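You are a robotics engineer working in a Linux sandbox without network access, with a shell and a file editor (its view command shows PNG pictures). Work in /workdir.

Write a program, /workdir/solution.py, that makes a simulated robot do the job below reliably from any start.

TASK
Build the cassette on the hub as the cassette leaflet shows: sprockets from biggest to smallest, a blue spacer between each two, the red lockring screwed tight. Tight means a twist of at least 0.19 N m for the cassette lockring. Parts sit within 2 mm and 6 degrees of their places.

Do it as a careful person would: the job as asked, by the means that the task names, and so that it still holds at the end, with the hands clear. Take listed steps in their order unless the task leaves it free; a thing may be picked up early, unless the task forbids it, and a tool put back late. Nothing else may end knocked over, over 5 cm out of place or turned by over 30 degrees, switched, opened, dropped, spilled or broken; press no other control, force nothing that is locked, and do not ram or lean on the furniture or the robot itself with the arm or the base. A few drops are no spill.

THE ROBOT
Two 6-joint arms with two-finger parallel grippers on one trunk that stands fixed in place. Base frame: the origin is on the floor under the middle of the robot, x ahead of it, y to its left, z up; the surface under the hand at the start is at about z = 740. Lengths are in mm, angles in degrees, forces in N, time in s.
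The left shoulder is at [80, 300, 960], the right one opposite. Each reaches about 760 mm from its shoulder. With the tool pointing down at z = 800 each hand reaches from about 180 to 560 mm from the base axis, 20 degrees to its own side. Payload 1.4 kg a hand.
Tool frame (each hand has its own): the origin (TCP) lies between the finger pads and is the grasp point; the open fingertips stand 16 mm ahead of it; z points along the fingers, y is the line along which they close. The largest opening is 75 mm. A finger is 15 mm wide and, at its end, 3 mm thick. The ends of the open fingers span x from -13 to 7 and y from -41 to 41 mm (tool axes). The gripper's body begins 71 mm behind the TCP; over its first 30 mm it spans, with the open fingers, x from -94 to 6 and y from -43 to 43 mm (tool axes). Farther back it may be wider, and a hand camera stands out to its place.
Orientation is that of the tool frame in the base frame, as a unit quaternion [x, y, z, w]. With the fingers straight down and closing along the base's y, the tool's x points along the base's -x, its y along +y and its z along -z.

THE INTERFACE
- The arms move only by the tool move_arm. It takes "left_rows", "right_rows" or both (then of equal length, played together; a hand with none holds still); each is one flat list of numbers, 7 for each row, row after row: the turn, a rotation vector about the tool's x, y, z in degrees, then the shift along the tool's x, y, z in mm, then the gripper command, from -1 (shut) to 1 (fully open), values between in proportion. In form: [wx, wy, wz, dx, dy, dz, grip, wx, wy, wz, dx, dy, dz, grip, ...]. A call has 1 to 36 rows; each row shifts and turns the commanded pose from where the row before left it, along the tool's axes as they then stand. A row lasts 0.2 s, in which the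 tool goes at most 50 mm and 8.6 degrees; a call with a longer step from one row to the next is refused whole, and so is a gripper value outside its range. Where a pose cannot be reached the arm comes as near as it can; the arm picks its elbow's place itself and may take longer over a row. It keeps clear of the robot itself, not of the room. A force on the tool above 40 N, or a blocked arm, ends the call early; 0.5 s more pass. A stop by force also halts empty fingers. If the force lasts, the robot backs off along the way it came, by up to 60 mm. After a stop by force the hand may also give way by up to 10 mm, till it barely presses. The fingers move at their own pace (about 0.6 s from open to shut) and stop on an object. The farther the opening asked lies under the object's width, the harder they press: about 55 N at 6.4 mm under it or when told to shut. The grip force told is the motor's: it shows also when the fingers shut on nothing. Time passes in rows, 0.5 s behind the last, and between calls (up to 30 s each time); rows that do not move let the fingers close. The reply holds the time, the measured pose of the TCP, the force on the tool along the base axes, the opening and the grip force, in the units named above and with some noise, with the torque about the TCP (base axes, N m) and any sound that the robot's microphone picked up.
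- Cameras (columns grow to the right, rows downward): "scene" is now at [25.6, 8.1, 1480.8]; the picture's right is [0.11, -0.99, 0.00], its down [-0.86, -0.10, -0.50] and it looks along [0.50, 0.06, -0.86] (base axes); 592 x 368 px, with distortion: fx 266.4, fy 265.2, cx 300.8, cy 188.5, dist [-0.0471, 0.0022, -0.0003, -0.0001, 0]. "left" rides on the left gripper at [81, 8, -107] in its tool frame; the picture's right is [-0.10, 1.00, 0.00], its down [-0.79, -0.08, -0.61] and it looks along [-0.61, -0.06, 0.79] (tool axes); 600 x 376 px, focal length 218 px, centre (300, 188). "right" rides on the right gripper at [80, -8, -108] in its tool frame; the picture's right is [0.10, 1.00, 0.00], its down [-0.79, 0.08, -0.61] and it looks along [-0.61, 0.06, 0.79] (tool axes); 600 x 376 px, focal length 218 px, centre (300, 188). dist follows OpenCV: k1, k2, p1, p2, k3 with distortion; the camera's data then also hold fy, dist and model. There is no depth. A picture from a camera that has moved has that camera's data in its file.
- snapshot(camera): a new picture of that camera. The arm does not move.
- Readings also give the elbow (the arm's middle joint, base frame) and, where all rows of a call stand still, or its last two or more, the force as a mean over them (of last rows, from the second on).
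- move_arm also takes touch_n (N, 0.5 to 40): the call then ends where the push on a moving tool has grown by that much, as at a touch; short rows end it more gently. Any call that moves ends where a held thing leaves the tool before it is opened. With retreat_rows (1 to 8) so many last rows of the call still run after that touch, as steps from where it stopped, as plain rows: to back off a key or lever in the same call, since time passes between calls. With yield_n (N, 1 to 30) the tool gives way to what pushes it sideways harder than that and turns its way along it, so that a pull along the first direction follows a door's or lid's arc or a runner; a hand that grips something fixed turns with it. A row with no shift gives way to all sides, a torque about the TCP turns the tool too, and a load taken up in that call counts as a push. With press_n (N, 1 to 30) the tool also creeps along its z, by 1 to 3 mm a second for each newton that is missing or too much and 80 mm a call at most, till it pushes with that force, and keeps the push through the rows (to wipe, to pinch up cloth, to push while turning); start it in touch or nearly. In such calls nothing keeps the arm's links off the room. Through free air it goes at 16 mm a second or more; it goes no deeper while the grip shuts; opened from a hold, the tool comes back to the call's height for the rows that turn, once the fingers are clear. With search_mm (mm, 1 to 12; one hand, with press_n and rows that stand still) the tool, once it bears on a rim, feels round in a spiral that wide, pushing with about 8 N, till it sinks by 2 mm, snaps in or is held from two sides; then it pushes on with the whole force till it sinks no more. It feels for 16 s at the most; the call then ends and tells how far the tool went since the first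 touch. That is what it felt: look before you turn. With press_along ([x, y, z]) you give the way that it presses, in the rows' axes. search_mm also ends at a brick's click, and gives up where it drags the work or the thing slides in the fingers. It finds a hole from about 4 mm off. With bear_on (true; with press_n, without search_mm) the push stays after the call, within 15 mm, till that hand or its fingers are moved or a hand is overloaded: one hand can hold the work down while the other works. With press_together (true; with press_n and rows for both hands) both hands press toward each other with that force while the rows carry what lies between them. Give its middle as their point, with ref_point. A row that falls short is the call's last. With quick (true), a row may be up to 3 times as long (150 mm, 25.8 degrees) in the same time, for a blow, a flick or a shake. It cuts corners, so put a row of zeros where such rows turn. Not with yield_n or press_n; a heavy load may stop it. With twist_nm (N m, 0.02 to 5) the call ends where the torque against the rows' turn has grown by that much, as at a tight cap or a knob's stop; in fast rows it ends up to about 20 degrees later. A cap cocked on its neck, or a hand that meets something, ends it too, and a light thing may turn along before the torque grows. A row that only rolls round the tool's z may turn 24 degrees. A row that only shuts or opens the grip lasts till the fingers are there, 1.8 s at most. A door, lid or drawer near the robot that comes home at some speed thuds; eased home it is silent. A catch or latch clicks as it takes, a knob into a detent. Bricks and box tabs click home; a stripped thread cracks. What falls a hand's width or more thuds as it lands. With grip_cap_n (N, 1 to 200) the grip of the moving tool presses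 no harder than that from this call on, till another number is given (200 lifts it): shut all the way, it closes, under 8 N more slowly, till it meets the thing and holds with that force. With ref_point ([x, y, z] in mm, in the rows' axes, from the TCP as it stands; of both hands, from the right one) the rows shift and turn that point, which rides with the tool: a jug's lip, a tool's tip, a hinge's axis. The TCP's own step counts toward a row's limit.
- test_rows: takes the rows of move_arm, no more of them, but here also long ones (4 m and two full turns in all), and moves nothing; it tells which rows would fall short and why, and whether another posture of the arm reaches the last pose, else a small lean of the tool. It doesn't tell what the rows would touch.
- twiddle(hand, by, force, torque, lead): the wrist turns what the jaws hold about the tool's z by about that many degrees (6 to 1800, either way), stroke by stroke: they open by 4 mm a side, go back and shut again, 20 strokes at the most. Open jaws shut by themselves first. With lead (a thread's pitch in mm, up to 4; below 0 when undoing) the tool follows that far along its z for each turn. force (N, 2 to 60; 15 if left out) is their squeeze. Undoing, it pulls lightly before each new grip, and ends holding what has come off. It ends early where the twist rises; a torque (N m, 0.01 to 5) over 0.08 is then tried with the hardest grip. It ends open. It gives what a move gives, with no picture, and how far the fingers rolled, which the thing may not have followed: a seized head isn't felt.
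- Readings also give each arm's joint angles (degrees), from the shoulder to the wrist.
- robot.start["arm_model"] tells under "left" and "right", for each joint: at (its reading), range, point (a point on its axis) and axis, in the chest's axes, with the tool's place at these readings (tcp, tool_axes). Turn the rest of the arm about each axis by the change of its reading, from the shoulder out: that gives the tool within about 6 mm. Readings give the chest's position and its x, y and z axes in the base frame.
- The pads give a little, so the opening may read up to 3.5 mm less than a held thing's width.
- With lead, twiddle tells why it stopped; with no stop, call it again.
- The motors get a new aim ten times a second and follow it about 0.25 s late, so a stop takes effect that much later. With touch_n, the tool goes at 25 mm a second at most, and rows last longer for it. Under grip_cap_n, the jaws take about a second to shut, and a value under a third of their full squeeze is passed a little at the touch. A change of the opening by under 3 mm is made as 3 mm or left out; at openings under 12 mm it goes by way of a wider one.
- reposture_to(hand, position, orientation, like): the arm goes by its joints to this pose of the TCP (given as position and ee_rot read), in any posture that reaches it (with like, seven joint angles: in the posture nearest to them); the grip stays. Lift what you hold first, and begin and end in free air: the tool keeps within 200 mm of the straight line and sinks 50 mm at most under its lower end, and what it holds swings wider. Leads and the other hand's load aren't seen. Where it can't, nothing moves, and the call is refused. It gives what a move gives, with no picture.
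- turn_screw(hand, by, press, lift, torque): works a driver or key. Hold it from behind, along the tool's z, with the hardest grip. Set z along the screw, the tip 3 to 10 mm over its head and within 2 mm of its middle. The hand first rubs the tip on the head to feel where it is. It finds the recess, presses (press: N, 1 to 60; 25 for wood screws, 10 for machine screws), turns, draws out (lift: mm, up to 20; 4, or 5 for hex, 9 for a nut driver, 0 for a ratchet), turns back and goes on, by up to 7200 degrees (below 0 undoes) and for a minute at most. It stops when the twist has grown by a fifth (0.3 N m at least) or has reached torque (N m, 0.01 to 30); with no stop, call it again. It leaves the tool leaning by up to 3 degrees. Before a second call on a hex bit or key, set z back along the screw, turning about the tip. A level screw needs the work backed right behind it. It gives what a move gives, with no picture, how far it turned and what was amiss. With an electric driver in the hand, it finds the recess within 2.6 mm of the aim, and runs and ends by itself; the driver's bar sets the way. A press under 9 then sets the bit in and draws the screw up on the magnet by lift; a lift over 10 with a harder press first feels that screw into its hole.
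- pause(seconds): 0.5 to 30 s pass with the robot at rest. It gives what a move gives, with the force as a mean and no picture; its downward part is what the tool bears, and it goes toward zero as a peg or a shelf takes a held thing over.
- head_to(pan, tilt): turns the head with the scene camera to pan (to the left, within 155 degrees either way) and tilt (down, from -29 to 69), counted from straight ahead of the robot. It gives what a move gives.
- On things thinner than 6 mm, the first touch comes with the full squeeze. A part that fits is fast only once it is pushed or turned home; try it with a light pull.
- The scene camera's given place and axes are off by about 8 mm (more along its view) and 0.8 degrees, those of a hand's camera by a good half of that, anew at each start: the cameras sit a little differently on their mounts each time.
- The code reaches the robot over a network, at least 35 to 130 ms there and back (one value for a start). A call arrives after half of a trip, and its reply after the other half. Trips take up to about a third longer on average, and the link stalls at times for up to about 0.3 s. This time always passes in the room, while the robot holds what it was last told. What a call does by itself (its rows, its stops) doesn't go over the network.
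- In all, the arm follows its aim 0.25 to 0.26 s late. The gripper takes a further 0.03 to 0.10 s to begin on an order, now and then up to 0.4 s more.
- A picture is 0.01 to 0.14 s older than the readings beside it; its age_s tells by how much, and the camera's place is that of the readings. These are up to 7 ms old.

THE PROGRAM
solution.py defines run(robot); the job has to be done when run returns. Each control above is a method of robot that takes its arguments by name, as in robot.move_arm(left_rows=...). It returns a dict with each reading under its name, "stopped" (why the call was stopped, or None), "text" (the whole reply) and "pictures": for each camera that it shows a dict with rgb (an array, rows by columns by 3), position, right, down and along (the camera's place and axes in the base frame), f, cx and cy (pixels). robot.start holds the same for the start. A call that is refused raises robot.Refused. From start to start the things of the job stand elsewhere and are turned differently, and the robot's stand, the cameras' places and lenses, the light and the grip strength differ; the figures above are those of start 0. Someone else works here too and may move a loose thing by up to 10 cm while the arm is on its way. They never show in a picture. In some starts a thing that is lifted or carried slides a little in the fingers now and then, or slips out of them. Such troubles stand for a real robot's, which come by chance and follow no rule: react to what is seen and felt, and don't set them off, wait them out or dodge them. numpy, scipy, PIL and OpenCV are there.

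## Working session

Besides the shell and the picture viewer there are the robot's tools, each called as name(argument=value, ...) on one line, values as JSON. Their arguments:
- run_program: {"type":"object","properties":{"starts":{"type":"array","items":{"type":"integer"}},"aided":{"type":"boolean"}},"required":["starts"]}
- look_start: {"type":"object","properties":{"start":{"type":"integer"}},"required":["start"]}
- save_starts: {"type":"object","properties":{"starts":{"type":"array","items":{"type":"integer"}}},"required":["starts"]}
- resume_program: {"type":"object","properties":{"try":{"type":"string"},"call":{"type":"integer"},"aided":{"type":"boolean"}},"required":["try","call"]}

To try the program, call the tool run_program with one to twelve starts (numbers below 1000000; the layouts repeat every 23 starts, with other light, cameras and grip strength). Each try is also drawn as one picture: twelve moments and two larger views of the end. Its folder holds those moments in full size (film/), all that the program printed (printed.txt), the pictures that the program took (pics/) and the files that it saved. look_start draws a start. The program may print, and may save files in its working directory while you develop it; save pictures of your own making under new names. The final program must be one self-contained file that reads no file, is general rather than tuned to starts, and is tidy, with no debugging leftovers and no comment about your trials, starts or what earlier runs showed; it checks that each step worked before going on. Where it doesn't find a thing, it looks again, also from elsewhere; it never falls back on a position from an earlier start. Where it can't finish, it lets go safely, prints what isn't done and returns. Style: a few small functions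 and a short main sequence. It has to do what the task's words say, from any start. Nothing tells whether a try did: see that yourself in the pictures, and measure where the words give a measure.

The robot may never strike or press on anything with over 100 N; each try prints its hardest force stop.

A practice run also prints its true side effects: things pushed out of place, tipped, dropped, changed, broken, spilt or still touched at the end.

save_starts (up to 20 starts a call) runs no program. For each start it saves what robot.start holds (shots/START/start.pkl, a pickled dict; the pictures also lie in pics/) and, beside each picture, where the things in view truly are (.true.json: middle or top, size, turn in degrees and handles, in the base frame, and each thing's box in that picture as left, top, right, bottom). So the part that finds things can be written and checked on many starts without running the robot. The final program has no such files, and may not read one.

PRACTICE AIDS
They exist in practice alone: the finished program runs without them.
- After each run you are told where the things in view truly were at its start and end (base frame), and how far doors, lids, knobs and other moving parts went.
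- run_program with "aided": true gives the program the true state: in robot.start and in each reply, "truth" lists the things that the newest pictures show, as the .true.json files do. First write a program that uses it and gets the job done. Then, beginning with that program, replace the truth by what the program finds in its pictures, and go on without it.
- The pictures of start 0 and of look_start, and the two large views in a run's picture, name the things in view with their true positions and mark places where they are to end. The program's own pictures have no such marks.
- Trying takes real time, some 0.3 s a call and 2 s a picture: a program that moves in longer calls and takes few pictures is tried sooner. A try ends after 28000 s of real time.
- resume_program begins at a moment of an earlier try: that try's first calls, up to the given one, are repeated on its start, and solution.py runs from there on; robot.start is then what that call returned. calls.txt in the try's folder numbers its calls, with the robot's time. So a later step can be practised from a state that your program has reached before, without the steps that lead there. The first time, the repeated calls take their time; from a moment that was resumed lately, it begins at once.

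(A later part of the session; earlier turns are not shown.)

```bash
cd /workdir && cat src/a_kin.py src/b_vision.py src/c_scene.py
```

```text
from collections import namedtuple
from contextlib import suppress
from itertools import islice, product
from operator import itemgetter

import cv2
import numpy as np
from scipy.spatial.transform import Rotation

X, Y, Z = np.eye(3)
inv, norm = np.linalg.inv, np.linalg.norm


# ---------------------------------------------------------------- frames

def turn(vector):
    """The 4x4 frame turned by a rotation vector in degrees."""
    frame = np.eye(4)
    frame[:3, :3] = cv2.Rodrigues(np.radians(np.asarray(vector, float)))[0]
    return frame


def shift(x, y, z):
    frame = np.eye(4)
    frame[:3, 3] = x, y, z
    return frame


def nudge(six):
    return shift(*six[3:]) @ turn(six[:3])


def difference(a, b):
    """The turn and the shift that lead from frame a to frame b, in a's axes."""
    step = inv(a) @ b
    return np.r_[Rotation.from_matrix(step[:3, :3]).as_rotvec(degrees=True), step[:3, 3]]


def between(a, b, count):
    """Evenly spaced frames from after a up to b."""
    return [a @ nudge(difference(a, b) * (k + 1) / count) for k in range(count)]


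# ---------------------------------------------------------------- arm kinematics

SIDE = {"left": 1, "right": -1}
LINKS = [(Z, (20, 0, 0)), (Y, (0, 0, 264)), (Y, (0, 0, 252.24)), (Y, (0, 0, 74)), (-X, (0, 0, 0)), (Z, (44, 0, 166.1))]
LIMITS = np.array([[-140, 140], [-88, 118], [12, 161], [-74.2, 101.8], [-88, 88], [-118, 118]])


def chain(hand, joints):
    """The frame in front of each joint, and last the tool's."""
    frames = [shift(60, 300 * SIDE[hand], 960)]
    for angle, (axis, link) in zip(joints, LINKS):
        frames.append(frames[-1] @ turn(axis * angle) @ shift(*link))
    return np.array(frames)


def leverage(frames, levers, force):
    """The torque about each joint of a force at the end of its lever."""
    axes = np.array([frame[:3, :3] @ axis for frame, (axis, _) in zip(frames, LINKS)])
    return (np.cross(levers, force) * axes).sum(1)


def joints_for(hand, tool):
    """The joint angles for a tool frame; the elbow's is negative by the missing reach."""
    wrist = (tool @ [-44, 0, -166.1, 1])[:3] - [60, 300 * SIDE[hand], 960]
    swing = np.arctan2(wrist[1], wrist[0])
    axes = (turn(-Z * np.degrees(swing)) @ tool)[:3, :3]
    dip = np.arctan2(-axes[2, 2], axes[0, 2])
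    out, up = norm(wrist[:2]) - 20 - 74 * np.cos(dip), wrist[2] + 74 * np.sin(dip)
    upper, fore, span = 264, 252.24, np.hypot(out, up)
    elbow = np.arccos(np.clip((span ** 2 - upper ** 2 - fore ** 2) / (2 * upper * fore), -1, 1))
    shoulder = np.arctan2(out, up) - np.arctan2(fore * np.sin(elbow), upper + fore * np.cos(elbow))
    level = np.array([-np.sin(dip), 0, -np.cos(dip)])
    roll = np.arctan2(-level @ axes[:, 1], level @ axes[:, 0])
    joints = np.degrees([swing, shoulder, elbow, dip + np.pi / 2 - shoulder - elbow, np.arcsin(axes[1, 2]), roll])
    joints[2] -= max(0, span - upper - fore)
    return joints


def in_range(joints):
    """The joints brought into their ranges; an elbow that is too straight is bent without lowering the wrist."""
    bend = np.clip(LIMITS[2, 0] - joints[2], 0, LIMITS[2, 0])
    return (joints - bend * np.array([0, .5, 0, .5, 0, 0])).clip(*LIMITS.T)


def read_tool(reply, hand):
    frame = shift(*reply[hand + "_position"])
    frame[:3, :3] = Rotation.from_quat(reply[hand + "_ee_rot"]).as_matrix()
    return frame


def camera_frame(picture):
    frame = shift(*picture["position"])
    frame[:3, :3] = Rotation.from_matrix(np.transpose([picture["right"], picture["down"], picture["along"]])).as_matrix()
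    return frame


# ---------------------------------------------------------------- edge models
# An edge model has a row for each point: its place, the edge's direction (the thing lies to the left,
# seen from above), the thing's half thickness there, and the thing's tone.

ANY, GREEN, BLUE, RED, LIGHT = range(5)


def edges(points, directions, tone=ANY, half=0.):
    directions = np.broadcast_to(directions, points.shape)
    return np.c_[points, directions / norm(directions, axis=1)[:, None], np.tile([half, tone], (len(points), 1))]


def polyline(corners, spacing, tone=ANY, half=0.):
    corners, lines = np.array(corners, float), []
    for a, b in zip(corners, corners[1:]):
        count = max(1, round(norm(b - a) / spacing))
        lines.append(edges(a + np.outer((np.arange(count) + .5) / count, b - a), b - a, tone, half))
    return np.vstack(lines)


def rectangle(x, y, z, half_x, half_y, spacing, tone=ANY, half=0.):
    signs = (1, 1), (-1, 1), (-1, -1), (1, -1), (1, 1)
    return polyline([(x + a * half_x, y + b * half_y, z) for a, b in signs], spacing, tone, half)


def polar(radius, degrees):
    angle = np.radians(degrees)
    return np.stack([radius * np.cos(angle), radius * np.sin(angle), 0 * angle], -1)


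def circle(centre, radius, count, tone=ANY, half=0.):
    angle = np.arange(count) * 360 / count
    return edges(centre + polar(radius, angle), polar(1, angle + 90), tone, half)


def hole(model):
    return model * [1, 1, 1, -1, -1, -1, 1, 1]


def ring_model(outer, inner, half, tone):
    return np.vstack([circle(0, outer, 48, tone, half), hole(circle(0, inner, 40, tone, half))])


def lockring_model():
    return np.vstack([circle(0, 21.4, 48, RED, 4.65), circle(Z * 4.65, 21.4, 24), hole(circle(Z * 4.65, 13.4, 32))])


def sprocket_model(teeth):
    pitch = 6.35 / np.sin(np.pi / teeth)
    flank, tooth = (a.ravel() for a in np.meshgrid([-.75, -.4, 0, .4, .75], np.arange(teeth)))
    outline = [polar(pitch - 4 + 7.2 * abs(t) ** 2.3, (tooth + .5 + t / 2) * 360 / teeth) for t in (flank, flank + .01)]
    tabs = np.arange(9) * 40.
    model = [edges(outline[0], outline[1] - outline[0])]
    for radius, angle, way in (15.9, 0, -90), (16.8, 8, 0), (17.95, 20, -90), (16.8, 32, 180):
        model.append(edges(polar(radius, tabs + angle), polar(1, tabs + angle + way)))
    if teeth > 17:
        size = min(5.5, .67 * teeth - 9.5)
        model += [hole(circle(centre, size, 8)) for centre in polar(pitch / 2 + 9.85, tabs)]
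    return np.vstack(model) + .9 * np.eye(8)[2]


def finger_model(hand):
    front = [(6, 37.3, 16), (6, 39.7, 16), (6, 44.4, -10.2), (7.5, 60.4, -52.3)]
    back = [(-6, 37.3, 16), (-12.55, 37.3, 10.3), (-39.4, 38.8, -20.15)]
    lines = [np.multiply(line, (1, side, 1)) for line in (front, back) for side in (1, -1)]
    lines += [[(7.5, -60.4, -52.3), (7.5, -60.4, -60.7), (-20, -60.4, -60.7)], [(7.5, 9, -62.44), (7.5, 28, -62.44)]]
    return np.vstack([polyline(np.multiply(line, (1, SIDE[hand], 1)), 2.5) for line in lines])


def place(frame, points):
    return points @ frame[:3, :3].T + frame[:3, 3]


def moved(frame, model):
    return np.c_[place(frame, model[:, :3]), model[:, 3:6] @ frame[:3, :3].T, model[:, 6:]]


# ---------------------------------------------------------------- fitting models to a picture

Fit = namedtuple("Fit", "merit share nudge information")


def tones(rgb):
    """How green, blue, red and light each pixel is."""
    r, g, b = np.moveaxis(rgb, -1, 0)
    total = r + g + b + 30
    shares = (g - np.maximum(r, .9 * b)) / total * 25 - .4, (b - np.maximum(r, g)) / total * 12 - .9, (r - np.maximum(g, b)) / total * 8 - 1.2
    return [share.clip(0, 1) for share in shares] + [np.log(total)]


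def slope(image):
    return (cv2.Sobel(image, -1, 1, 0) + 1j * cv2.Sobel(image, -1, 0, 1)) / 8


def spread_out(field, blur):
    """Blur a complex image so that a thin line keeps its height."""
    real, imaginary = (cv2.GaussianBlur(np.float32(part), (0, 0), blur) for part in (field.real, field.imag))
    return (real + 1j * imaginary) * float(2.5 * np.hypot(blur, 1))


class View:
    """A hand camera's picture. Pixels are complex numbers: column + 1j * row."""

    def __init__(self, picture):
        self.light = cv2.GaussianBlur(np.float32(picture["rgb"]) ** 2, (0, 0), .6)
        self.rgb = np.sqrt(self.light)
        self.focal, self.centre = picture["f"], complex(picture["cx"] - .5, picture["cy"] - .5)
        self.inside = np.pad(np.ones(np.subtract(self.rgb.shape[:2], 8), bool), 4)
        colour = slope(self.rgb)
        fields = [(colour ** 2).sum(-1) / ((abs(colour) ** 2).sum(-1) + 40) / 3] + [slope(t) for t in tones(self.rgb)]
        self.fields = {blur: np.stack([spread_out(field, blur) for field in fields]) for blur in (6, 3, 1.5, .7)}

    def pixel(self, points):
        return self.centre + self.focal * (points[..., 0] + 1j * points[..., 1]) / np.maximum(points[..., 2], 5)

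    def index(self, pixels):
        rows, columns = self.inside.shape
        return (pixels.imag + .5).astype(int).clip(0, rows - 1), (pixels.real + .5).astype(int).clip(0, columns - 1)

    def project(self, model, frame):
        """The visible edge points: pixels, inward normals, their motion for a nudge of the frame, tones."""
        points, eye = model[:, :3].copy(), inv(frame)[:3, 3]
        outward = np.cross(model[:, 3:6], Z)
        points[:, 2] += model[:, 6] * np.sign(((points - eye) * outward).sum(1) * (eye[2] - points[:, 2]))
        seen = place(frame, points)
        pixels = self.pixel(seen)
        along = self.pixel(place(frame, points + .01 * model[:, 3:6])) - pixels
        normals = -1j * np.exp(1j * np.angle(along)) * np.where(eye[2] < points[:, 2], -1, 1)
        motion = np.stack([self.pixel(place(frame @ nudge(step), points)) - pixels for step in np.eye(6) * .01]) * 100
        visible = np.flatnonzero((seen[:, 2] > 20) & self.inside[self.index(pixels)])
        return pixels[visible], normals[visible], motion[:, visible], model[visible, 7].astype(int)

    def nearest_edges(self, pixels, normals, tone, reach):
        """How far along each normal the best edge lies, and its strength from 0 to 1."""
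        steps = np.arange(-reach - 1, reach + 1.01, .5)
        probes = pixels[:, None] + normals[:, None] * steps
        profile = cv2.remap(self.light, np.float32(probes.real), np.float32(probes.imag), cv2.INTER_CUBIC, borderMode=cv2.BORDER_REPLICATE)
        rise = norm(profile[:, 2:] - profile[:, :-2], axis=-1) / np.sqrt(4 * abs(profile).mean((1, 2))[:, None] + 100)
        before, at, after, steps = rise[:, :-2], rise[:, 1:-1], rise[:, 2:], steps[2:-2]
        agreement = self.agreement(probes[:, 2:-2], normals[:, None], tone[:, None], 1.5).clip(0)
        peaks = np.where((at >= before) & (at >= after), at, 0)
        best = np.arange(len(pixels)), (np.sqrt(peaks) * agreement * np.exp(-.5 * (steps / reach) ** 2)).argmax(1)
        offset = steps[best[1]] + (.25 * (before - after) / np.minimum(before - 2 * at + after, -1e-6))[best].clip(-.5, .5)
        return offset, (peaks[best] / 12).clip(0, 1) * (agreement[best] * 4).clip(0, 1)

    def agreement(self, pixels, normals, tone, blur):
        return (self.fields[blur][(tone, *self.index(pixels))] * np.where(tone == ANY, normals ** 2, normals).conj()).real

    def guesses(self, model, frame, spread):
        """Promising nudges of the frame, from a random search that goes from blurred to sharp edges."""
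        pixels, normals, motion, tone = self.project(model, frame)
        random, stiffness = np.random.default_rng(0), inv(spread)
        metric = (motion @ motion.conj().T).real / max(1, len(pixels))

        def score(nudges, blur):
            fit = self.agreement(pixels + nudges @ motion, normals, tone, blur).clip(-1, 1).sum(-1) / max(1, len(pixels))
            return fit - .004 * (nudges @ stiffness * nudges).sum(-1)

        blurs = [blur for blur in self.fields if blur < 1 + .5 * np.sqrt(np.trace(metric @ spread))]
        pool = random.multivariate_normal(np.zeros(6), 2 * spread, 1500 * len(blurs))
        pool = pool[np.argsort(-score(pool, blurs[0]))[:24]]
        for blur in np.repeat(blurs, 4):
            steps = random.multivariate_normal(np.zeros(6), inv(4 * stiffness + 5 * metric / blur ** 2), (len(pool), 25))
            steps[:, 0] = 0
            pool += steps[np.arange(len(pool)), score(pool[:, None] + steps, blur).argmax(1)]
        return [np.zeros(6), *pool[np.argsort(-score(pool, blurs[-1]))[:6]]]

    def refine(self, model, frame, spread, guess):
        """Pull the model onto the nearest edges. Bright things look swollen, which must not count as nearness.

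        A thing seen edge on would fit any line, so that is no fit."""
        stiffness = inv(spread)
        for reach in 4, 3, 2, 2, 1.5:
            pixels, normals, motion, tone = self.project(model, frame @ nudge(guess))
            eye = inv(frame @ nudge(guess))[:3, 3]
            if len(pixels) < 8 or abs(eye[2]) < .16 * norm(eye):
                return Fit(-np.inf, 0, guess, np.zeros((6, 6)))
            offset, strength = self.nearest_edges(pixels, normals, tone, reach)
            across, step, swell = (motion * normals.conj()).real, np.zeros(6), 0
            for _ in range(4):
                weight = strength / (1 + ((offset - swell - step @ across) / (.4 * reach)) ** 2) ** 2
                mean = weight / (weight.sum() + 1)
                pull = (across - (across @ mean)[:, None]) * weight * 10 / (1 + weight.sum() / 60)
                step = np.linalg.solve(pull @ across.T + stiffness, pull @ offset - stiffness @ guess)
                swell = np.clip((offset - step @ across) @ mean, -.4, .4)
            guess = guess + step
        share = weight.sum() / (len(pixels) + 10)
        return Fit(share - .003 * guess @ stiffness @ guess, share, guess, pull @ across.T)

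    def fit(self, model, frame, spread):
        """Fit a model that is expected at frame (in the camera's frame), give or take the covariance spread."""
        fits = [self.refine(model, frame, spread, guess) for guess in self.guesses(model, frame, spread)]
        return max(fits, key=lambda fit: fit.merit)


# ---------------------------------------------------------------- the kit
# Places are given in the board's frame: x away from the robot, y to the left, z as in the base frame.

TABLE_TOP, BOARD_TOP, LEAFLETS = 740, 752, 120
SLOTS = {28: 0, 25: 248, 23: -459, 21: -218, 19: 126, 17: -336}
PEGS = {15: 175.3, 14: 267.3, 13: 85.2}
SPACER_PEGS = [(x, -244 - 75 * k) for x in (-151, -76) for k in range(4)]
ALL_PEGS = np.array(SPACER_PEGS + [(-113.7, y) for y in (4, *PEGS.values())])
MAT = (-76.5, -114, BOARD_TOP, 106.25, 421.75)
LABELS = [(-29.15, y) for y in SLOTS.values()] + [(-163.8, y) for y in PEGS.values()]
BOARD = np.vstack([rectangle(*MAT, 10, GREEN)]
                  + [hole(rectangle(x, y, BOARD_TOP + .3, 9.1, 17.1, 6.5, GREEN)) for x, y in LABELS]
                  + [circle((x, y, 765.5), 15.85, 16, LIGHT) for x, y in SPACER_PEGS])
HUB_PLACE = shift(-126.1, -114.7, 0)
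SEAT, RIB_TOP, SPLINE_TOP, THREAD_TOP, ABOVE_HUB = 848.5, 885, 886.7, 894.9, 920
RING_START, RING_HOME = 896.2, 893.1
HUB_OUTLINE = [(787, 12), (790, 27), (840, 12), (842.5, 27), (SEAT, 20.5), (SPLINE_TOP, 16.8), (THREAD_TOP, 12.1), (899, 4.6)]
HUB = np.vstack([rectangle(0, 0, 762.2, 47.5, 59.1, 6, half=8.8), circle(Z * 789.1, 26.8, 40, half=1.6),
                 circle(Z * 841.1, 26.8, 48, half=1.3), circle(Z * 890.5, 12.05, 48, half=4.3),
                 hole(circle(Z * 896.6, 4.7, 16, LIGHT, -1.75))])


def in_box(points, middle, half, margin):
    return (abs(points - middle) < np.add(half, margin)).all(-1)


def in_hub(points, outline, margin):
    """Which points (hub frame) lie in a body of revolution, given as (top, radius) from the bottom up."""
    tops, radii = np.transpose(outline)
    height, distance = points[..., 2:], norm(points[..., :2], axis=-1, keepdims=True)
    return ((height < tops + margin) & (height > np.r_[0, tops[:-1]] - abs(margin)) & (distance < radii + margin)).any(-1)


def in_hand(points, opening, margin):
    """Which points (tool frame) lie in the fingers, the gripper's body or its camera."""
    x, y, z = points[..., 0], abs(points[..., 1]), points[..., 2]
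    heights = -62, -52, -10, 10, 16
    fingers = ((abs(z + 23) < 39 + margin) & (x < 6.5 + margin) & (x > np.interp(z, heights, (-80, -70, -31, -13, -6)) - margin)
               & (y > opening / 2 - margin) & (y < opening / 2 + np.interp(z, heights, (23, 23, 7, 3.5, 2.4)) + margin))
    boxes = ((-44, 0, -78), (53, max(50, opening / 2 + 24), 17)), ((-44, 0, -145), (38, 38, 55)), ((55, 0, -118), (55, 32, 27))
    return fingers | np.any([in_box(points, *box, margin) for box in boxes], 0)


def hand_points(opening):
    """Points spread over the hand, in the tool's frame."""
    grid = np.stack(np.meshgrid(np.arange(-96, 111, 12.8), np.linspace(-1, 1, 9) * max(49, opening / 2 + 23), np.arange(-63, -200, -14.)), -1).reshape(-1, 3)
    outline = [(6, 23, -62), (6, 7, -10), (6, 1, 16), (-6, 1, 16), (-39, 1, -20), (-80, 10, -55), (-96, 23, -62)]
    finger = polyline(np.add(outline, (0, opening / 2, 0)), 4)[:, :3]
    return np.vstack([grid[in_hand(grid, opening, 0)], finger, finger * (1, -1, 1)])


def scene_pixels(picture, points):
    axes = np.array([picture["right"], picture["down"], picture["along"]])
    seen = (points - picture["position"]) @ axes.T
    flat = (seen[..., :2] / np.maximum(seen[..., 2:], 1)).clip(-2, 2)
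    k1, k2 = picture.get("dist", (0, 0))[:2]
    square = (flat ** 2).sum(-1, keepdims=True)
    focal = picture["f"], picture.get("fy", picture["f"])
    return np.float32(flat * (1 + k1 * square + k2 * square ** 2) * focal + (picture["cx"] - .5, picture["cy"] - .5))


def find_board(picture):
    """The board's frame in the base frame, from the green mat in a scene picture, and how well it matches."""
    green = tones(cv2.GaussianBlur(np.float32(picture["rgb"]), (0, 0), .7))[0]
    grid = np.stack(np.meshgrid(np.arange(100, 850, 4.), np.arange(-800, 800, 4.), BOARD_TOP, indexing="ij"), -1)[:, :, 0]
    template = np.pad(np.pad(np.full((47, 205), .1, np.float32), 3, constant_values=1), 3, constant_values=-1)
    found = []
    for yaw in np.arange(-30, 30.1, .5):
        points = place(turn(Z * yaw), grid)
        match = cv2.matchTemplate(cv2.remap(green, scene_pixels(picture, points), None, cv2.INTER_LINEAR), template, cv2.TM_CCORR)
        x, y, _ = points[tuple(np.add(np.unravel_index(match.argmax(), match.shape), np.array(template.shape) // 2))]
        found.append((shift(x, y, 0) @ turn(Z * yaw) @ shift(-MAT[0], -MAT[1], 0), match.max() / template.clip(0).sum()))
    return max(found, key=lambda entry: entry[1])
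```

```bash
cd /workdir && cat src/d_track.py src/e_arm.py
```

```text
# ---------------------------------------------------------------- keeping track of things

class Belief:
    """A Kalman filter over named blocks of numbers."""

    def __init__(self):
        self.mean, self.covariance, self.blocks = np.zeros(0), np.zeros((0, 0)), {}

    def __getitem__(self, name):
        return self.mean[self.blocks[name]]

    def forget(self, name, sigma, keep=0.):
        """Let a block go back toward zero, give or take sigma."""
        if name not in self.blocks:
            self.blocks[name] = len(self.mean) + np.arange(len(sigma))
            self.mean, self.covariance = np.pad(self.mean, (0, len(sigma))), np.pad(self.covariance, (0, len(sigma)))
        scale = np.ones(len(self.mean))
        scale[self.blocks[name]] = keep
        self.mean *= scale
        self.covariance *= np.outer(scale, scale)
        self.loosen(name, np.multiply(sigma, np.sqrt(1 - keep ** 2)))

    def loosen(self, name, sigma):
        self.covariance[self.blocks[name], self.blocks[name]] += np.square(sigma)

    def correct(self, slopes, surprise, sigma):
        """Learn from measurements that differ by surprise from what was expected; outliers count less."""
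        spread = slopes @ self.covariance @ slopes.T + sigma ** 2 * np.eye(len(slopes))
        gain, most = self.covariance @ slopes.T @ inv(spread), 2 * np.sqrt(spread.diagonal())
        self.mean += gain @ surprise.clip(-most, most)
        self.covariance -= gain @ spread @ gain.T

    def match(self, view, model, frame_of, enough):
        """Fit a model expected at frame_of() and learn from it if enough of its edges are there."""
        frame, slopes = frame_of(), np.zeros((6, len(self.mean)))
        for i in range(len(self.mean)):
            self.mean[i] += .001
            slopes[:, i] = difference(frame, frame_of()) / .001
            self.mean[i] -= .001
        spread = slopes @ self.covariance @ slopes.T + np.diag([1e-5] * 3 + [.01] * 3)
        fit = view.fit(model, frame, spread)
        if fit.share >= enough:
            gain = self.covariance @ slopes.T @ inv(spread)
            self.mean += gain @ fit.nudge
            self.covariance -= gain @ (spread - inv(inv(spread) + fit.information)) @ gain.T
            self.covariance = (self.covariance + self.covariance.T) / 2
        return fit


# ---------------------------------------------------------------- one arm

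class Trouble(Exception):
    """A step did not work."""


PLAY = np.array([.2, .08, .1, .15, .2, .2])
FRICTION = np.array([.22, .75, .42, .4, .32, .3])
STIFFNESS = np.array([1400, 1400, 1400, 175, 175, 175])


def loads(hand, joints):
    """What the error of each joint's reading may depend on: nothing, gravity, its direction, the angle."""
    frames = chain(hand, joints)
    centres = np.vstack([frames[1:6, :3, 3], place(frames[6], np.array([-30, 0, -100]))])
    masses = np.triu(np.tile([0, 1, .8, .4, 0, .8], (6, 1)))
    torque = leverage(frames, masses @ centres - masses.sum(1)[:, None] * frames[:6, :3, 3], -Z) / (800, 800, 500, 150, 60, 30)
    return np.array([np.ones(6), torque, np.tanh(15 * torque), joints / 90])


class Arm:
    """Moves a hand in the board's frame, allowing for joint friction and for the errors of its readings."""

    def __init__(self, robot, hand, belief):
        self.robot, self.hand, self.belief = robot, hand, belief
        self.lag = Belief()
        self.resume(robot.start)
        self.lag.forget("friction", np.full(6, .1))
        self.lag.forget("bias", np.full(6, .25))
        self.mount = self.given_mount = inv(self.command) @ camera_frame(robot.start["pictures"][hand])
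        self.joints = joints_for(hand, self.command)
        self.weight = 0
        self.asked = self.opening = robot.start[hand + "_gripper_width"]
        self.start_over(np.eye(4))
        self.note(self.command)

    def start_over(self, board):
        """Forget the errors that were learnt, and go by the board's rough frame in the base frame."""
        self.shoulder = inv(board) @ chain(self.hand, [])[0]
        self.belief.forget((self.hand, "base"), [.5, .5, 1, 15, 15, 3])
        self.belief.forget((self.hand, "joints"), np.repeat([1.5, .5, .15, .4], 6))
        self.belief.forget((self.hand, "tip"), [.4, .4, .4, 1.5, 1.5, 2])
        self.belief.forget((self.hand, "play"), PLAY)
        self.belief.forget((self.hand, "size"), [1, 1])

    def resume(self, reply):
        """Rows count from the robot's commanded pose, which is only roughly the pose that it reads."""
        self.command = self.anchor = read_tool(reply, self.hand)
        self.lag.forget("command", [.5, .5, .5, 3, 3, 3])

    def relax(self, reply):
        """Command the hand to be where it is, so that it stops pushing."""
        position, orientation, like = (reply[f"{self.hand}_{name}"] for name in ("position", "ee_rot", "joint angles"))
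        self.resume(reply)
        with suppress(self.robot.Refused):
            reply = self.robot.reposture_to(hand=self.hand, position=position, orientation=orientation, like=like)
        self.opening = reply[self.hand + "_gripper_width"]

    def note(self, reading):
        joints = joints_for(self.hand, reading)
        self.lag.forget("bias", np.full(6, .25), .97 * np.exp(-abs(joints - self.joints).max() / 30))
        self.belief.forget((self.hand, "play"), PLAY, .97 * np.exp(-abs(joints - self.joints) / (.5, 8, 8, 8, 2, 2)))
        self.joints, self.loads = joints, loads(self.hand, joints)

    def base(self):
        return self.shoulder @ nudge(self.belief[self.hand, "base"]) @ inv(chain(self.hand, [])[0])

    def errors(self, load):
        return (self.belief[self.hand, "joints"].reshape(4, 6) * load).sum(0) + self.belief[self.hand, "play"]

    def tool(self, joints=None):
        """Where the tool truly is, now or at these joint readings."""
        true = self.joints + self.errors(self.loads) if joints is None else joints + self.errors(loads(self.hand, joints))
        return self.base() @ chain(self.hand, true)[-1] @ nudge(self.belief[self.hand, "tip"])

    def camera(self):
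        return self.tool() @ self.mount

    def solve(self, tool):
        """The joint readings at which the tool truly is there."""
        true = joints_for(self.hand, inv(self.base()) @ tool @ inv(nudge(self.belief[self.hand, "tip"])))
        return true - self.errors(loads(self.hand, true))

    def give(self, joints, force):
        """How far ahead the joints must be commanded for the tool to push with a force."""
        frames = self.base() @ chain(self.hand, joints)
        return leverage(frames, (frames[6] - frames[:6])[:, :3, 3], force) / STIFFNESS

    def bearing(self, tool, force):
        """The joints to ask for so that the tool, held at this pose, pushes with a force."""
        joints = self.solve(tool)
        return joints + self.give(joints, force)

    def slack(self, *tools):
        """How many degrees these poses stay inside the joints' ranges and off the robot's body."""
        joints = np.array([self.solve(tool) for tool in tools])
        wrist = chain(self.hand, joints[-1, :3])[-1, :3, 3]
        body = max(wrist[0] - 210, wrist[2] - 960) / 4
        joints = np.vstack([joints, joints + self.belief[self.hand, "joints"][:6]])
        return min(body, np.minimum((joints - LIMITS[:, 0]) * (1, 1, .4, 1, 1, 1), LIMITS[:, 1] - joints).min())

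    def send(self, aims, **options):
        rows = []
        for aim in aims:
            step = difference(self.command, aim)
            for frame in between(self.command, aim, int(max(norm(step[:3]) / 8.5, norm(step[3:]) / 49)) + 1):
                rows.append([*difference(self.command, frame), min(1, self.asked / 37.5 - 1)])
                self.command = frame
        for first in range(0, len(rows), 36):
            self.reply = self.robot.move_arm(**{self.hand + "_rows": np.ravel(rows[first:first + 36]).tolist()}, **options)
            self.note(read_tool(self.reply, self.hand))
            halt = self.reply["stopped"] or "out of reach" * ("out of reach" in self.reply["text"])
            for arm in self, self.other:
                arm.opening = self.reply[arm.hand + "_gripper_width"]
                if halt and (arm is self or arm.hand + " hand" in halt):
                    arm.relax(self.reply)
            if halt:
                raise Trouble(f"the {self.hand} arm's move ended early ({halt})")

    def commanded(self, joints, error):
        return self.anchor @ nudge(error) @ inv(self.anchor) @ chain(self.hand, joints)[-1]

    def follow(self, path, free=True, **options):
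        """Go through these joint readings, each joint commanded ahead by what its friction takes."""
        aims, way = [], np.zeros(6)
        for last, joints in zip([self.joints, *path], path):
            way = (way + (joints - last) / .1).clip(-1, 1)
            aim = joints + way * (FRICTION + self.lag["friction"]) + self.lag["bias"] + self.give(joints, self.weight * Z)
            aims.append(self.commanded(in_range(aim), self.lag["command"]))
        self.send(aims, **options)
        self.lag.loosen("command", [.01, .01, .01, .15, .15, .15])
        miss = difference(self.tool(), self.tool(in_range(path[-1])))
        if free and norm(miss / (3, 3, 3, 15, 15, 15)) > .7: log('  MISS', miss)
        if free and norm(miss / (3, 3, 3, 15, 15, 15)) > 1:
            self.relax(self.reply)
            if norm(miss[3:]) > 30:
                raise Trouble(f"the {self.hand} hand is held up")
        elif free and self.joints[2] > 25 and np.allclose(aim, in_range(aim)):
            nudged = [joints_for(self.hand, self.commanded(self.joints, step)) - self.joints for step in np.eye(6) * .01]
            slopes, moving = np.c_[np.transpose(nudged) * 100, np.diag(way), np.eye(6)], abs(way) == 1
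            self.lag.correct(slopes[moving], (path[-1] - self.joints)[moving], .25 if len(path) < 5 else .6)

    def glide(self, tool, pace=8, **options):
        """Move the tool in a straight line, so many millimetres a row."""
        step = difference(self.tool(), tool)
        count = int(max(norm(step[3:]), 3 * norm(step[:3])) / pace) + 1
        self.follow([self.solve(frame) for frame in between(self.tool(), tool, count)], **options)

    def settle(self, tool, tolerance=1.2):
        for _ in range(4):
            if norm(difference(self.tool(), tool) * (.4, .4, .4, 1, 1, 1)) < tolerance:
                break
            self.glide(tool)
            if norm(difference(self.tool(), tool)[3:]) > 16:
                raise Trouble(f"the {self.hand} hand is held up")

    def grip(self, opening, force=100):
        self.asked = opening
        for _ in range(3):
            self.follow([self.joints] * 2, grip_cap_n=force)
            if opening or self.reply[self.hand + "_gripper_force"] > 10:
                break

    def let_go(self, gap):
        """Stop pushing, then open the fingers by a gap."""
        self.weight = 0
        self.follow([self.joints])
        self.grip(min(75, self.opening + gap))

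    def lift(self, height):
        self.glide(shift(0, 0, height) @ self.tool(), free=False)

    def snapshot(self):
        return self.robot.snapshot(camera=self.hand)["pictures"][self.hand]

    def find_mount(self, pictures):
        """Place the camera on the hand by the open fingers, which stand still in all its pictures."""
        view = View(dict(pictures[0], rgb=np.mean([picture["rgb"] for picture in pictures], 0)))
        frames = [shift(0, 0, depth) @ inv(self.given_mount) for depth in range(-40, 41, 10)]
        fits = [view.fit(finger_model(self.hand), frame, np.diag([.3] * 3 + [25] * 3)) for frame in frames]
        fit, frame = max(zip(fits, frames), key=lambda pair: pair[0].share)
        log('  mount', fit.share)
        if fit.share > .45:
            self.mount = inv(frame @ nudge(fit.nudge))
```

```bash
cd /workdir && cat src/f_bench.py src/z_dev.py src/z_modes.py
```

```text
# ---------------------------------------------------------------- the parts and the bench

class Part:
    """A sprocket, a spacer or the lockring. Its frame has z along its axis.

    If it misses its way onto the hub, it rests on a ledge there."""

    def __init__(self, name, model, radius, half, home, ledge, teeth=0):
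        self.name, self.model, self.radius, self.half, self.teeth = name, model, radius, half, teeth
        self.rest = ledge + half
        self.home, self.frame, self.tried = home, home, []
        self.wide = teeth in SLOTS
        self.width, self.depth = (radius - 15, 12) if self.wide else (2 * radius, 3.5)
        self.opening = min(75, self.width + 16)

    def contains(self, points, margin):
        distance = norm(points[..., :2], axis=-1)
        return (abs(points[..., 2]) < self.half + margin) & (distance < self.radius + margin) & (distance > (13 if self.half > 2 else 16) - margin)


def sprocket(teeth):
    radius = 6.35 / np.sin(np.pi / teeth) + 3.2
    if teeth in SLOTS:
        home = shift(0, SLOTS[teeth], 751.3 + radius) @ turn(Y * -90) @ turn(Z * 186.7)
    else:
        home = shift(-113.7, PEGS[teeth], 763) @ turn(Z * (7 * teeth - 90))
    return Part(f"{teeth}-tooth sprocket", sprocket_model(teeth), radius, .9, home, SPLINE_TOP, teeth)


def cassette():
    """The sprockets, the spacers and the lockring in the leaflet's order."""
    spacers = [Part(f"spacer {k + 1}", ring_model(21.8, 18.25, 1.325, BLUE), 21.7, 1.325, shift(x, y, 763), RIB_TOP)
               for k, (x, y) in enumerate(SPACER_PEGS)]
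    sprockets = [sprocket(teeth) for teeth in sorted([*SLOTS, *PEGS], reverse=True)]
    lockring = Part("lockring", lockring_model(), 21.1, 4.5, shift(-113.7, 4, 760.8), THREAD_TOP + 1)
    spacers[-1].depth, sprockets[-1].depth = .8, 1.5
    return [part for pair in zip(sprockets, spacers + [lockring]) for part in pair]


def pointing(point, heading, tilt):
    """The tool at a point, its fingers tilted from straight down toward the heading."""
    return shift(*point) @ turn(Z * heading) @ turn(Y * (180 - tilt))


IMPOSSIBLE = 1000


def best(options):
    """The choice of the cheapest of (cost, choice) pairs."""
    cost, choice = min(options, key=itemgetter(0), default=(np.inf, None))
    if cost > IMPOSSIBLE:
        raise Trouble("no hand reaches there")
    return choice


def heading_of(vector):
    return np.degrees(np.arctan2(vector[1], vector[0]))


SLIP = np.array([2.5, 7, 2.5, 2.5, .7, 2])
NUDGED = np.array([2, 2, 3, 2, 2, 1])
RELEASED = np.array([3, 3, 3, 1, 1, 2])


class Bench:
    """What is known of the board, the hub, the parts and both arms."""

    def __init__(self, robot):
        self.robot, self.belief = robot, Belief()
        self.arms = {hand: Arm(robot, hand, self.belief) for hand in SIDE}
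        self.waiting, self.stack, self.part, self.holder = cassette(), [], None, None
        self.hub_model = HUB
        left, right = self.arms.values()
        left.other, right.other = right, left
        self.belief.forget("hub", [2, 4, 4])
        self.belief.forget("part", np.ones(6))

    def hub(self, z=0):
        yaw, x, y = self.belief["hub"]
        return HUB_PLACE @ shift(x, y, z) @ turn(Z * yaw)

    def stack_top(self):
        return SEAT + sum(2 * part.half for part in self.stack)

    def seat(self):
        """The height to which the part in work slides down the hub."""
        return RING_START if self.part is self.waiting[-1] else self.stack_top() + self.part.half

    def seated(self):
        return self.hub(self.seat()) @ turn(Z * heading_of((inv(self.hub()) @ self.pose())[:, 0]))

    def stack_up(self):
        """Count the part in work as seated; from now on its edges show where the hub is."""
        self.hub_model = np.vstack([self.hub_model, moved(inv(self.hub()) @ self.seated(), self.part.model)])
        self.stack.append(self.waiting.pop(0))
        self.part = None

    def pose(self):
        """The frame of the part in work."""
        part = self.part
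        error = nudge(self.belief["part"])
        return self.holder.tool() @ error @ part.frame if self.holder else part.frame @ error

    def expect(self, part, frame, sigma, holder=None):
        self.part, self.holder, part.frame = part, holder, inv(holder.tool()) @ frame if holder else frame
        self.belief.forget("part", sigma)
        for arm in self.arms.values():
            arm.weight = (part.radius ** 2 - 17 ** 2) / 2500 * (arm is holder)

    def solid(self, points, margin, arms):
        """Which points lie in the hub, its jig, the slots, the pegs, the waiting parts or these arms' hands."""
        tops = SEAT + np.cumsum([2 * part.half for part in self.stack])
        outline = sorted(HUB_OUTLINE + [(top, part.radius) for top, part in zip(tops, self.stack)])
        local = place(inv(self.hub()), points)
        hit = in_hub(local, outline, margin) | in_box(local, (0, 0, 762), (47.5, 59, 9), margin)
        for y in SLOTS.values():
            hit |= in_box(points, (0, y, 760), (10.8, 38, 8), margin)
        for part in self.waiting:
            if part is not self.part:
                hit |= part.contains(place(inv(part.frame), points), max(margin, .5))
        if margin > 0:
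            low = points[..., 2] < 765.5 + margin
            hit[low] |= (norm(points[low][:, None, :2] - ALL_PEGS, axis=-1) < 16 + min(margin, 2)).any(-1)
            hit |= points[..., 0] > LEAFLETS
        for arm in arms:
            hit |= in_hand(place(inv(arm.tool()), points), arm.opening, max(margin, 1))
        return hit

    def visible(self, arm, model, frame):
        """Those edges of a thing that nothing known hides from this hand's camera."""
        points = place(frame, model[:, :3] + np.outer(abs(model[:, 6]), Z))
        sight = arm.camera()[:3, 3] - points
        rays = points[:, None] + sight[:, None] * np.linspace(.1, .85, 130)[:, None] ** 2
        hidden = self.solid(rays, -1, self.arms.values())
        if self.part and model is not self.part.model:
            hidden |= self.part.contains(place(inv(self.pose()), rays), .5)
        return model[~hidden.any(1)]

    def match(self, arm, view, model, frame_of, enough):
        """The share of a thing's edges that the view shows; if it is enough, the belief follows them.

        Only its size tells how far away a small thing is, and each camera misjudges that a little."""
        def seen():
            frame = inv(arm.camera()) @ frame_of()
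            frame[:3, 3] *= 1 + self.belief[arm.hand, "size"] @ doubt
            return frame

        doubt = (0, 0) if model is BOARD else (.005, 0) if model is self.hub_model else (0, .004 if self.part.teeth else .011)
        return self.belief.match(view, self.visible(arm, model, frame_of()), seen, enough).share

    def look(self, arm, picture=None):
        """Take a picture, and place the hand by the board and the hub in it."""
        picture = picture or arm.snapshot()
        arm.note(camera_frame(picture) @ inv(arm.given_mount))
        view = View(picture)
        self.belief.forget((arm.hand, "size"), [1, 1], .9)
        view.board_share = self.match(arm, view, BOARD, lambda: np.eye(4), .22)
        self.belief.loosen("hub", [.2, .4, .4])
        view.hub_share = self.match(arm, view, self.hub_model, self.hub, .25)
        return view

    def see(self, arm):
        """Look for the part in work where it is expected, then less and less strictly."""
        view, belief, enough = self.look(arm), self.belief, .3 if self.part.teeth else .25
        before, trials = (belief.mean, belief.covariance), []
        for doubt in .25, 1, 2.3:
            belief.mean, belief.covariance = map(np.copy, before)
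            belief.loosen("part", doubt * (SLIP if self.holder else NUDGED))
            share = self.match(arm, view, self.part.model, self.pose, enough)
            trials.append((share >= enough, share - .04 * doubt, belief.mean, belief.covariance))
            if share > .52:
                break
        seen, _, belief.mean, belief.covariance = max(trials, key=itemgetter(0, 1))
        return seen

    def clear(self, arm, tool, margin, grasping=False):
        """Whether the hand, with what it holds, has this much room at a pose."""
        part = self.part
        points = hand_points(part.opening if grasping else max(arm.opening, arm.asked))
        if part and self.holder is arm:
            points = np.vstack([points, place(part.frame, part.model[:, :3])])
        wrist = arm.base() @ chain(arm.hand, joints_for(arm.hand, inv(arm.base()) @ tool))[3]
        points = np.vstack([place(tool, points), place(wrist, np.array(list(product((-38, 0, 38), repeat=3))))])
        floor = np.where(in_box(points[:, :2], MAT[:2], MAT[3:], 4), BOARD_TOP, TABLE_TOP)
        if grasping:
            return not ((points[:, 2] < floor + 1.9) | self.solid(points, margin, ())).any()
        if part and not self.holder and part.contains(place(inv(self.pose()), points), margin).any():
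            return False
        return not ((points[:, 2] < floor + margin) | self.solid(points, margin, [arm.other])).any()

    def route(self, arm, tool):
        """The way to a pose in an arch that is as low as the things in the way allow, if there is one."""
        start, goal, ends = arm.joints, arm.solve(tool), np.array([arm.tool()[:3, 3], tool[:3, 3]])
        for room, rise in product((20, 8, 0), range(0, 201, 20)):
            path = []
            for time in np.linspace(0, 1, int(max(abs(goal - start) / (3.5, 3.5, 3.5, 6, 6, 7)) + rise / 12) + 4)[1:]:
                share, arch = time ** 2 * (3 - 2 * time), np.sin(np.pi * time)
                frame = arm.tool(start + share * (goal - start))
                frame[:3, 3] = (1 - share, share) @ ends + Z * rise * arch
                path.append(in_range(arm.solve(frame)))
                if not self.clear(arm, arm.tool(path[-1]), 2 + min(room, abs(goal - start).max()) * arch ** 2):
                    break
            else:
                log('  travel', arm.hand[0], 'rise', rise, len(path))
                return self.eased(arm, path)

    def eased(self, arm, path):
        """The same way, gone more slowly where it leads close by something."""
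        counts = [1 if self.clear(arm, arm.tool(joints), 20) else 3 for joints in path]
        return [step for last, joints, count in zip([arm.joints, *path], path, counts) for step in np.linspace(last, joints, count + 1)[1:]]

    def travel(self, arm, tool):
        path = self.route(arm, tool)
        if not path:
            raise Trouble(f"the {arm.hand} hand has no free way")
        arm.follow(path)

    def facing(self, arm, point, tilt, swing=0):
        """The tool at a point, tilted away from its shoulder."""
        return pointing(point, heading_of(point - arm.shoulder[:3, 3]) + swing, tilt)

    def park(self, arm):
        tool = self.facing(arm, place(arm.shoulder, np.array([255, 125 * SIDE[arm.hand], -20])), 15)
        if norm(difference(arm.tool(), tool)) > 20:
            self.travel(arm, tool)

    def watch(self, arm, point):
        """Bring a hand's camera as near to a point as is good for seeing it."""
        arm.asked = 75
        poses = [(tilt + back / 2, self.facing(arm, point + Z * 75, tilt, SIDE[arm.hand] * -20) @ shift(40 + back / 2, 0, -15 - back))
                 for back, tilt in product(range(0, 180, 20), range(0, 50, 5))]
        self.travel(arm, best((cost, pose) for cost, pose in poses if arm.slack(pose) > 3 and self.clear(arm, pose, 8)))


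_STATE=None
import pickle,time as _time,traceback
np.set_printoptions(precision=1,suppress=True,linewidth=200)
_L=open('log.txt','w');_S=dict(n=0,t=0,calls=0,items=[],t0=_time.time())
def log(*a): print(f"[{_S['calls']}|{_S['t']:.0f}]",*[' '.join(str(x).split()) for x in a],file=_L,flush=True)
def _wrap(obj,name,fn):
    old=obj[name] if isinstance(obj,dict) else getattr(obj,name);new=lambda *a,**k:fn(old,*a,**k)
    obj.__setitem__(name,new) if isinstance(obj,dict) else setattr(obj,name,new)
def _bm(old,self,view,model,frame_of,enough):
    f0=frame_of();fit=old(self,view,model,frame_of,enough);_S['fit']=fit;_S['items'].append((view.n,np.float32(model),f0,f0@nudge(fit.nudge),fit.share,fit.share>=enough));return fit
_wrap(Belief,'match',_bm)
def _vi(old,self,p): old(self,p);self.n=p.get('n',-1)
_wrap(View,'__init__',_vi)
def _m(old,self,arm,view,model,frame_of,enough):
    t0=arm.tool();ok=old(self,arm,view,model,frame_of,enough);f=_S['fit'];w='%.2f'%f.share+('' if ok>=enough else ' FAIL')
    if model is BOARD: _S['line']=[f'pic{view.n}',arm.hand[0],'board',w,(arm.tool()-t0)[:3,3]]
    elif model is self.hub_model: log(*_S['line'],'hub',w,self.belief['hub'])
    else:
        p=inv(self.hub())@self.pose();near=norm(p[:2,3])<30;p=p if near else self.pose()
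        log('   part',w,'nudge',f.nudge,'ONHUB' if near else 'at',p[:3,3],'tilt',np.degrees(p[:2,2]),'phase %.1f'%((heading_of(p[:3,0])-10)%40-20),*(['inhand',(inv(self.holder.tool())@self.pose())[:3,3],self.belief['part'][:3]] if self.holder else []))
    return ok
_wrap(Bench,'match',_m)
def _st(old,self,tool,*a,**k):
    c=_S['calls'];r=old(self,tool,*a,**k)
    if _S['calls']>c: log('  settle',self.hand[0],_S['calls']-c,(self.tool()-tool)[:3,3],'lag',self.lag['command'])
    return r
_wrap(Arm,'settle',_st)
def _gr(old,self,*a,**k): r=old(self,*a,**k);log('  grip',a,'->',self.opening,self.reply[self.hand+'_gripper_force'],'q',self.joints.round());return r
_wrap(Arm,'grip',_gr)
_TRACE=[]
def _se(old,self,aims,**k):
    try: return old(self,aims,**k)
    finally:
        r=self.reply;h=self.hand
        _TRACE.append(dict(call=_S['calls'],t=_S['t'],hand=h,cmd=joints_for(h,aims[-1]),q=self.joints.copy(),raw=r[h+'_joint angles'],f=r[h+'_contact_force'],m=r[h+'_ft_torque'],w=r[h+'_gripper_width'],g=r[h+'_gripper_force'],tool=self.tool(),rows=len(aims),opt=k,text=r['text']))
_wrap(Arm,'send',_se)
class _Robot:
    def __init__(s,r): s.r=r;s.start=r.start;s.Refused=r.Refused
    def __getattr__(s,name):
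        def call(**k):
            r=getattr(s.r,name)(**k);_S['calls']+=1;_S['t']=r.get('time',_S['t'])
            if r.get('truth'): _S['truth']=r['truth']
            for p in r.get('pictures',{}).values(): p['n']=_S['calls'];cv2.imwrite(f"p{p['n']:04d}.png",p['rgb'][:,:,::-1])
            odd=[l for l in r['text'].split('\n') if not l.startswith(('time','left_','right_','chest','head pan','left joints allow','right joints allow'))]
            if name!='snapshot' and(odd or r['stopped']): log('  !!',name,odd)
            return r
        return call
def _save(bench):
    rb=[a.robot for a in bench.arms.values()]
    for a in bench.arms.values(): a.robot=None;a.reply=dict(getattr(a,'reply',{}))
    r0=getattr(bench,'robot',None);bench.robot=None
    class P(pickle.Pickler):
        def persistent_id(s,o): return o.__name__ if isinstance(o,type) and globals().get(o.__name__) is o and o.__module__==Bench.__module__ else None
    P(open(f"state{_S['calls']}.pkl",'wb')).dump(bench);bench.robot=r0
    for a,r in zip(bench.arms.values(),rb): a.robot=r
def _load(robot):
    import base64,io,zlib
    class U(pickle.Unpickler):
        def persistent_load(s,n): return globals()[n]
    b=U(io.BytesIO(zlib.decompress(base64.b64decode(_STATE)))).load();b.robot=robot;_S['calls']=_CALL
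    for a in b.arms.values(): a.robot=robot
    for h,(c,q,w) in _SYNC.items(): a=b.arms[h];a.command=chain(h,c)[-1];a.note(chain(h,q)[-1]);a.opening=w
    return b
def _step(name):
    def f(old,bench,*a,**k): log('==',name,bench.waiting[0].name);_save(bench);return old(bench,*a,**k)
    if name in globals(): _wrap(globals(),name,f)
for _n in('add_part','carry','pinch','put_on','screw_tight','regroup'): _step(_n)
_run=run
def _start(robot): return next((s for s,p in _STARTS.items() if norm(np.subtract(p,robot.start['right_position']+robot.start['left_position']))<1),None)
def report(b,e): log('TROUBLE',b.part and b.part.name,[(f.name,f.lineno) for f in traceback.extract_tb(e.__traceback__) if f.name not in('<lambda>','f','_se','_st','_gr')][1:],repr(e))
_build=build
def build(b): _MODES.get(_start(b.robot),_MODES.get('all',_build))(b)
def run(robot):
    try: _run(_Robot(robot)) if not _STATE else _RESUME(_load(_Robot(robot)))
    except Exception as e: log('EXC',[(f.name,f.lineno) for f in traceback.extract_tb(e.__traceback__)[-5:]],repr(e))
    finally: log('END real',round(_time.time()-_S['t0']),'cpu',round(_time.process_time()));pickle.dump(_S['items'],open('fits.pkl','wb'));pickle.dump(_TRACE,open('trace.pkl','wb'))
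_STARTS={0: [295.2, -413.5, 992.7, 338.8, 296.4, 995.5], 1: [289.6, -422.0, 991.5, 272.9, 191.8, 1027.7], 2: [264.5, -458.9, 1023.7, 289.8, 162.3, 995.4], 3: [296.4, -410.5, 992.5, 300.6, 259.0, 1016.5], 4: [282.0, -433.9, 990.9, 274.9, 191.0, 1032.9], 5: [289.7, -424.4, 1018.9, 283.3, 174.3, 994.7], 6: [272.6, -450.0, 992.9, 298.5, 152.2, 994.6], 7: [268.2, -459.9, 993.4, 259.3, 93.3, 1028.6], 8: [293.9, -412.8, 992.9, 320.0, 225.0, 994.3], 9: [296.7, -410.8, 990.9, 281.1, 177.6, 995.2], 10: [282.8, -435.2, 992.1, 289.9, 162.9, 995.1], 11: [298.4, -402.3, 992.4, 328.6, 255.5, 995.8], 12: [289.0, -426.9, 992.6, 289.7, 169.1, 995.4], 13: [304.0, -386.3, 993.0, 309.0, 245.5, 995.3], 14: [288.9, -427.1, 993.0, 291.2, 161.3, 995.1], 15: [297.4, -407.5, 1013.0, 281.6, 177.2, 995.3], 16: [303.2, -391.6, 993.2, 295.9, 260.7, 995.1]}
_MODES={}
_FAULT={}
def _drop(a):
    a.asked=min(75,a.opening+9);a.send([a.command]*2);a.asked=0;a.send([a.command]*4);a.relax(a.reply);log('  INJECT',a.tool()[:3,3]);raise Trouble('injected')
def _travel(old,b,a,tool):
    if 'at' not in _FAULT or b.holder is not a: return old(b,a,tool)
    path=b.route(a,tool);a.follow(path[:max(1,int(len(path)*_FAULT.pop('at')))]);_drop(a)
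_wrap(Bench,'travel',_travel)
def _faulty(count,tries=3):
    def f(b):
        R=np.random.default_rng(int(abs(b.robot.start['pictures']['left']['position'][0])*1000+b.robot.start['pictures']['left']['rgb'].sum()));w=b.waiting
        keep=sorted(R.choice(18,count,replace=False,p=np.array([3,.7]*6+[1.5,.7,1.5,.7,1.5,2])/30.1))
        b.waiting=[w[i] for i in keep if i<17]+[p for i,p in enumerate(w) if i not in keep or i==17]
        globals()['screw_tight']=lambda b:None
        for p in [w[i] for i in keep]:
            _FAULT['at']=R.uniform(.05,1.25)
            if p is w[-1]: b.waiting=[p]+b.waiting[:-1];b.seat=lambda:RING_START;globals().update(_save=lambda b:0,press_home=lambda b:0)
            if not works(add_part,b,p): works(free_hands,b);works(set_down,b);b.waiting.pop(0)
    return f
def _loc(old,b):
    if _FAULT.get('lost') is b.part: raise Trouble('skip')
    try: return old(b)
    except Trouble as e:
        if 'nowhere' in str(e) and _MODES: _FAULT['lost']=b.part
        raise
_wrap(globals(),'locate',_loc)
def _reg(old,b,r):
    if _FAULT.get('lost') is b.part: raise Trouble('skip')
    return old(b,r)
_wrap(globals(),'regroup',_reg)
def _surv(old,b,afresh):
    old(b,afresh)
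    if not afresh and _S.get('truth'):
        b.robot.snapshot(camera='scene');a=b.arms['left'];T=_S['truth'];T=T['things'] if isinstance(T,dict) else T
        log('   LIES',*[(place(a.base(),np.array(t['centre'])).round(),t['yaw'],t['tilt']) for t in T if ('sprocket' in t['name'] and abs(t['size'][0]-2*b.part.radius)<2.2 if b.part.teeth else b.part.name[:6] in t['name'] and min(norm(place(a.base(),np.array(t['centre']))[:2]-ALL_PEGS,axis=1))>9)])
_wrap(globals(),'survey',_surv)
def _truth(b):
    T=_S.get('truth');T=T['things'] if isinstance(T,dict) else T
    if T and b.part:
        a=b.arms['left'];p=(inv(a.base())@b.pose())[:3,3];T=[t for t in T if ('sprocket' in t['name'] and abs(t['size'][0]-2*b.part.radius)<2.2 if b.part.teeth else b.part.name[:6] in t['name'])]
        T=sorted(T,key=lambda t:-t['centre'][2] if p[2]>830 else norm(t['centre']-p))[:1]
        log('   TRUE',*[(t['centre'],t['yaw'],t['tilt']) for t in T])
_wrap(Bench,'see',lambda old,b,a:(old(b,a),_truth(b))[0])
def _hold(depth):
    def f(b):
        w=b.waiting;b.waiting=[w[0],w[2]]+[w[1]]+w[3:]
        for p in w[0],w[2]:
            p.depth=depth;b.expect(p,p.home,[2,2,4,.5,2,1]);log('== add_part',p.name)
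            try:
                take(b);carry(b);a=b.holder
                for force in 22,22,16,12,9,7,5,4,3,2,1:
                    a.send([a.command]*15,grip_cap_n=force);log('  HOLD',force,a.opening,a.reply[a.hand+'_gripper_force'])
                    if force>8: b.see(a)
            except Trouble as e: report(b,e)
            b.holder.let_go(20);b.holder.lift(30);b.expect(p,b.hub(887),SLIP);b.waiting.pop(0)
    return f
_MODES={'all':_hold(12)}
```

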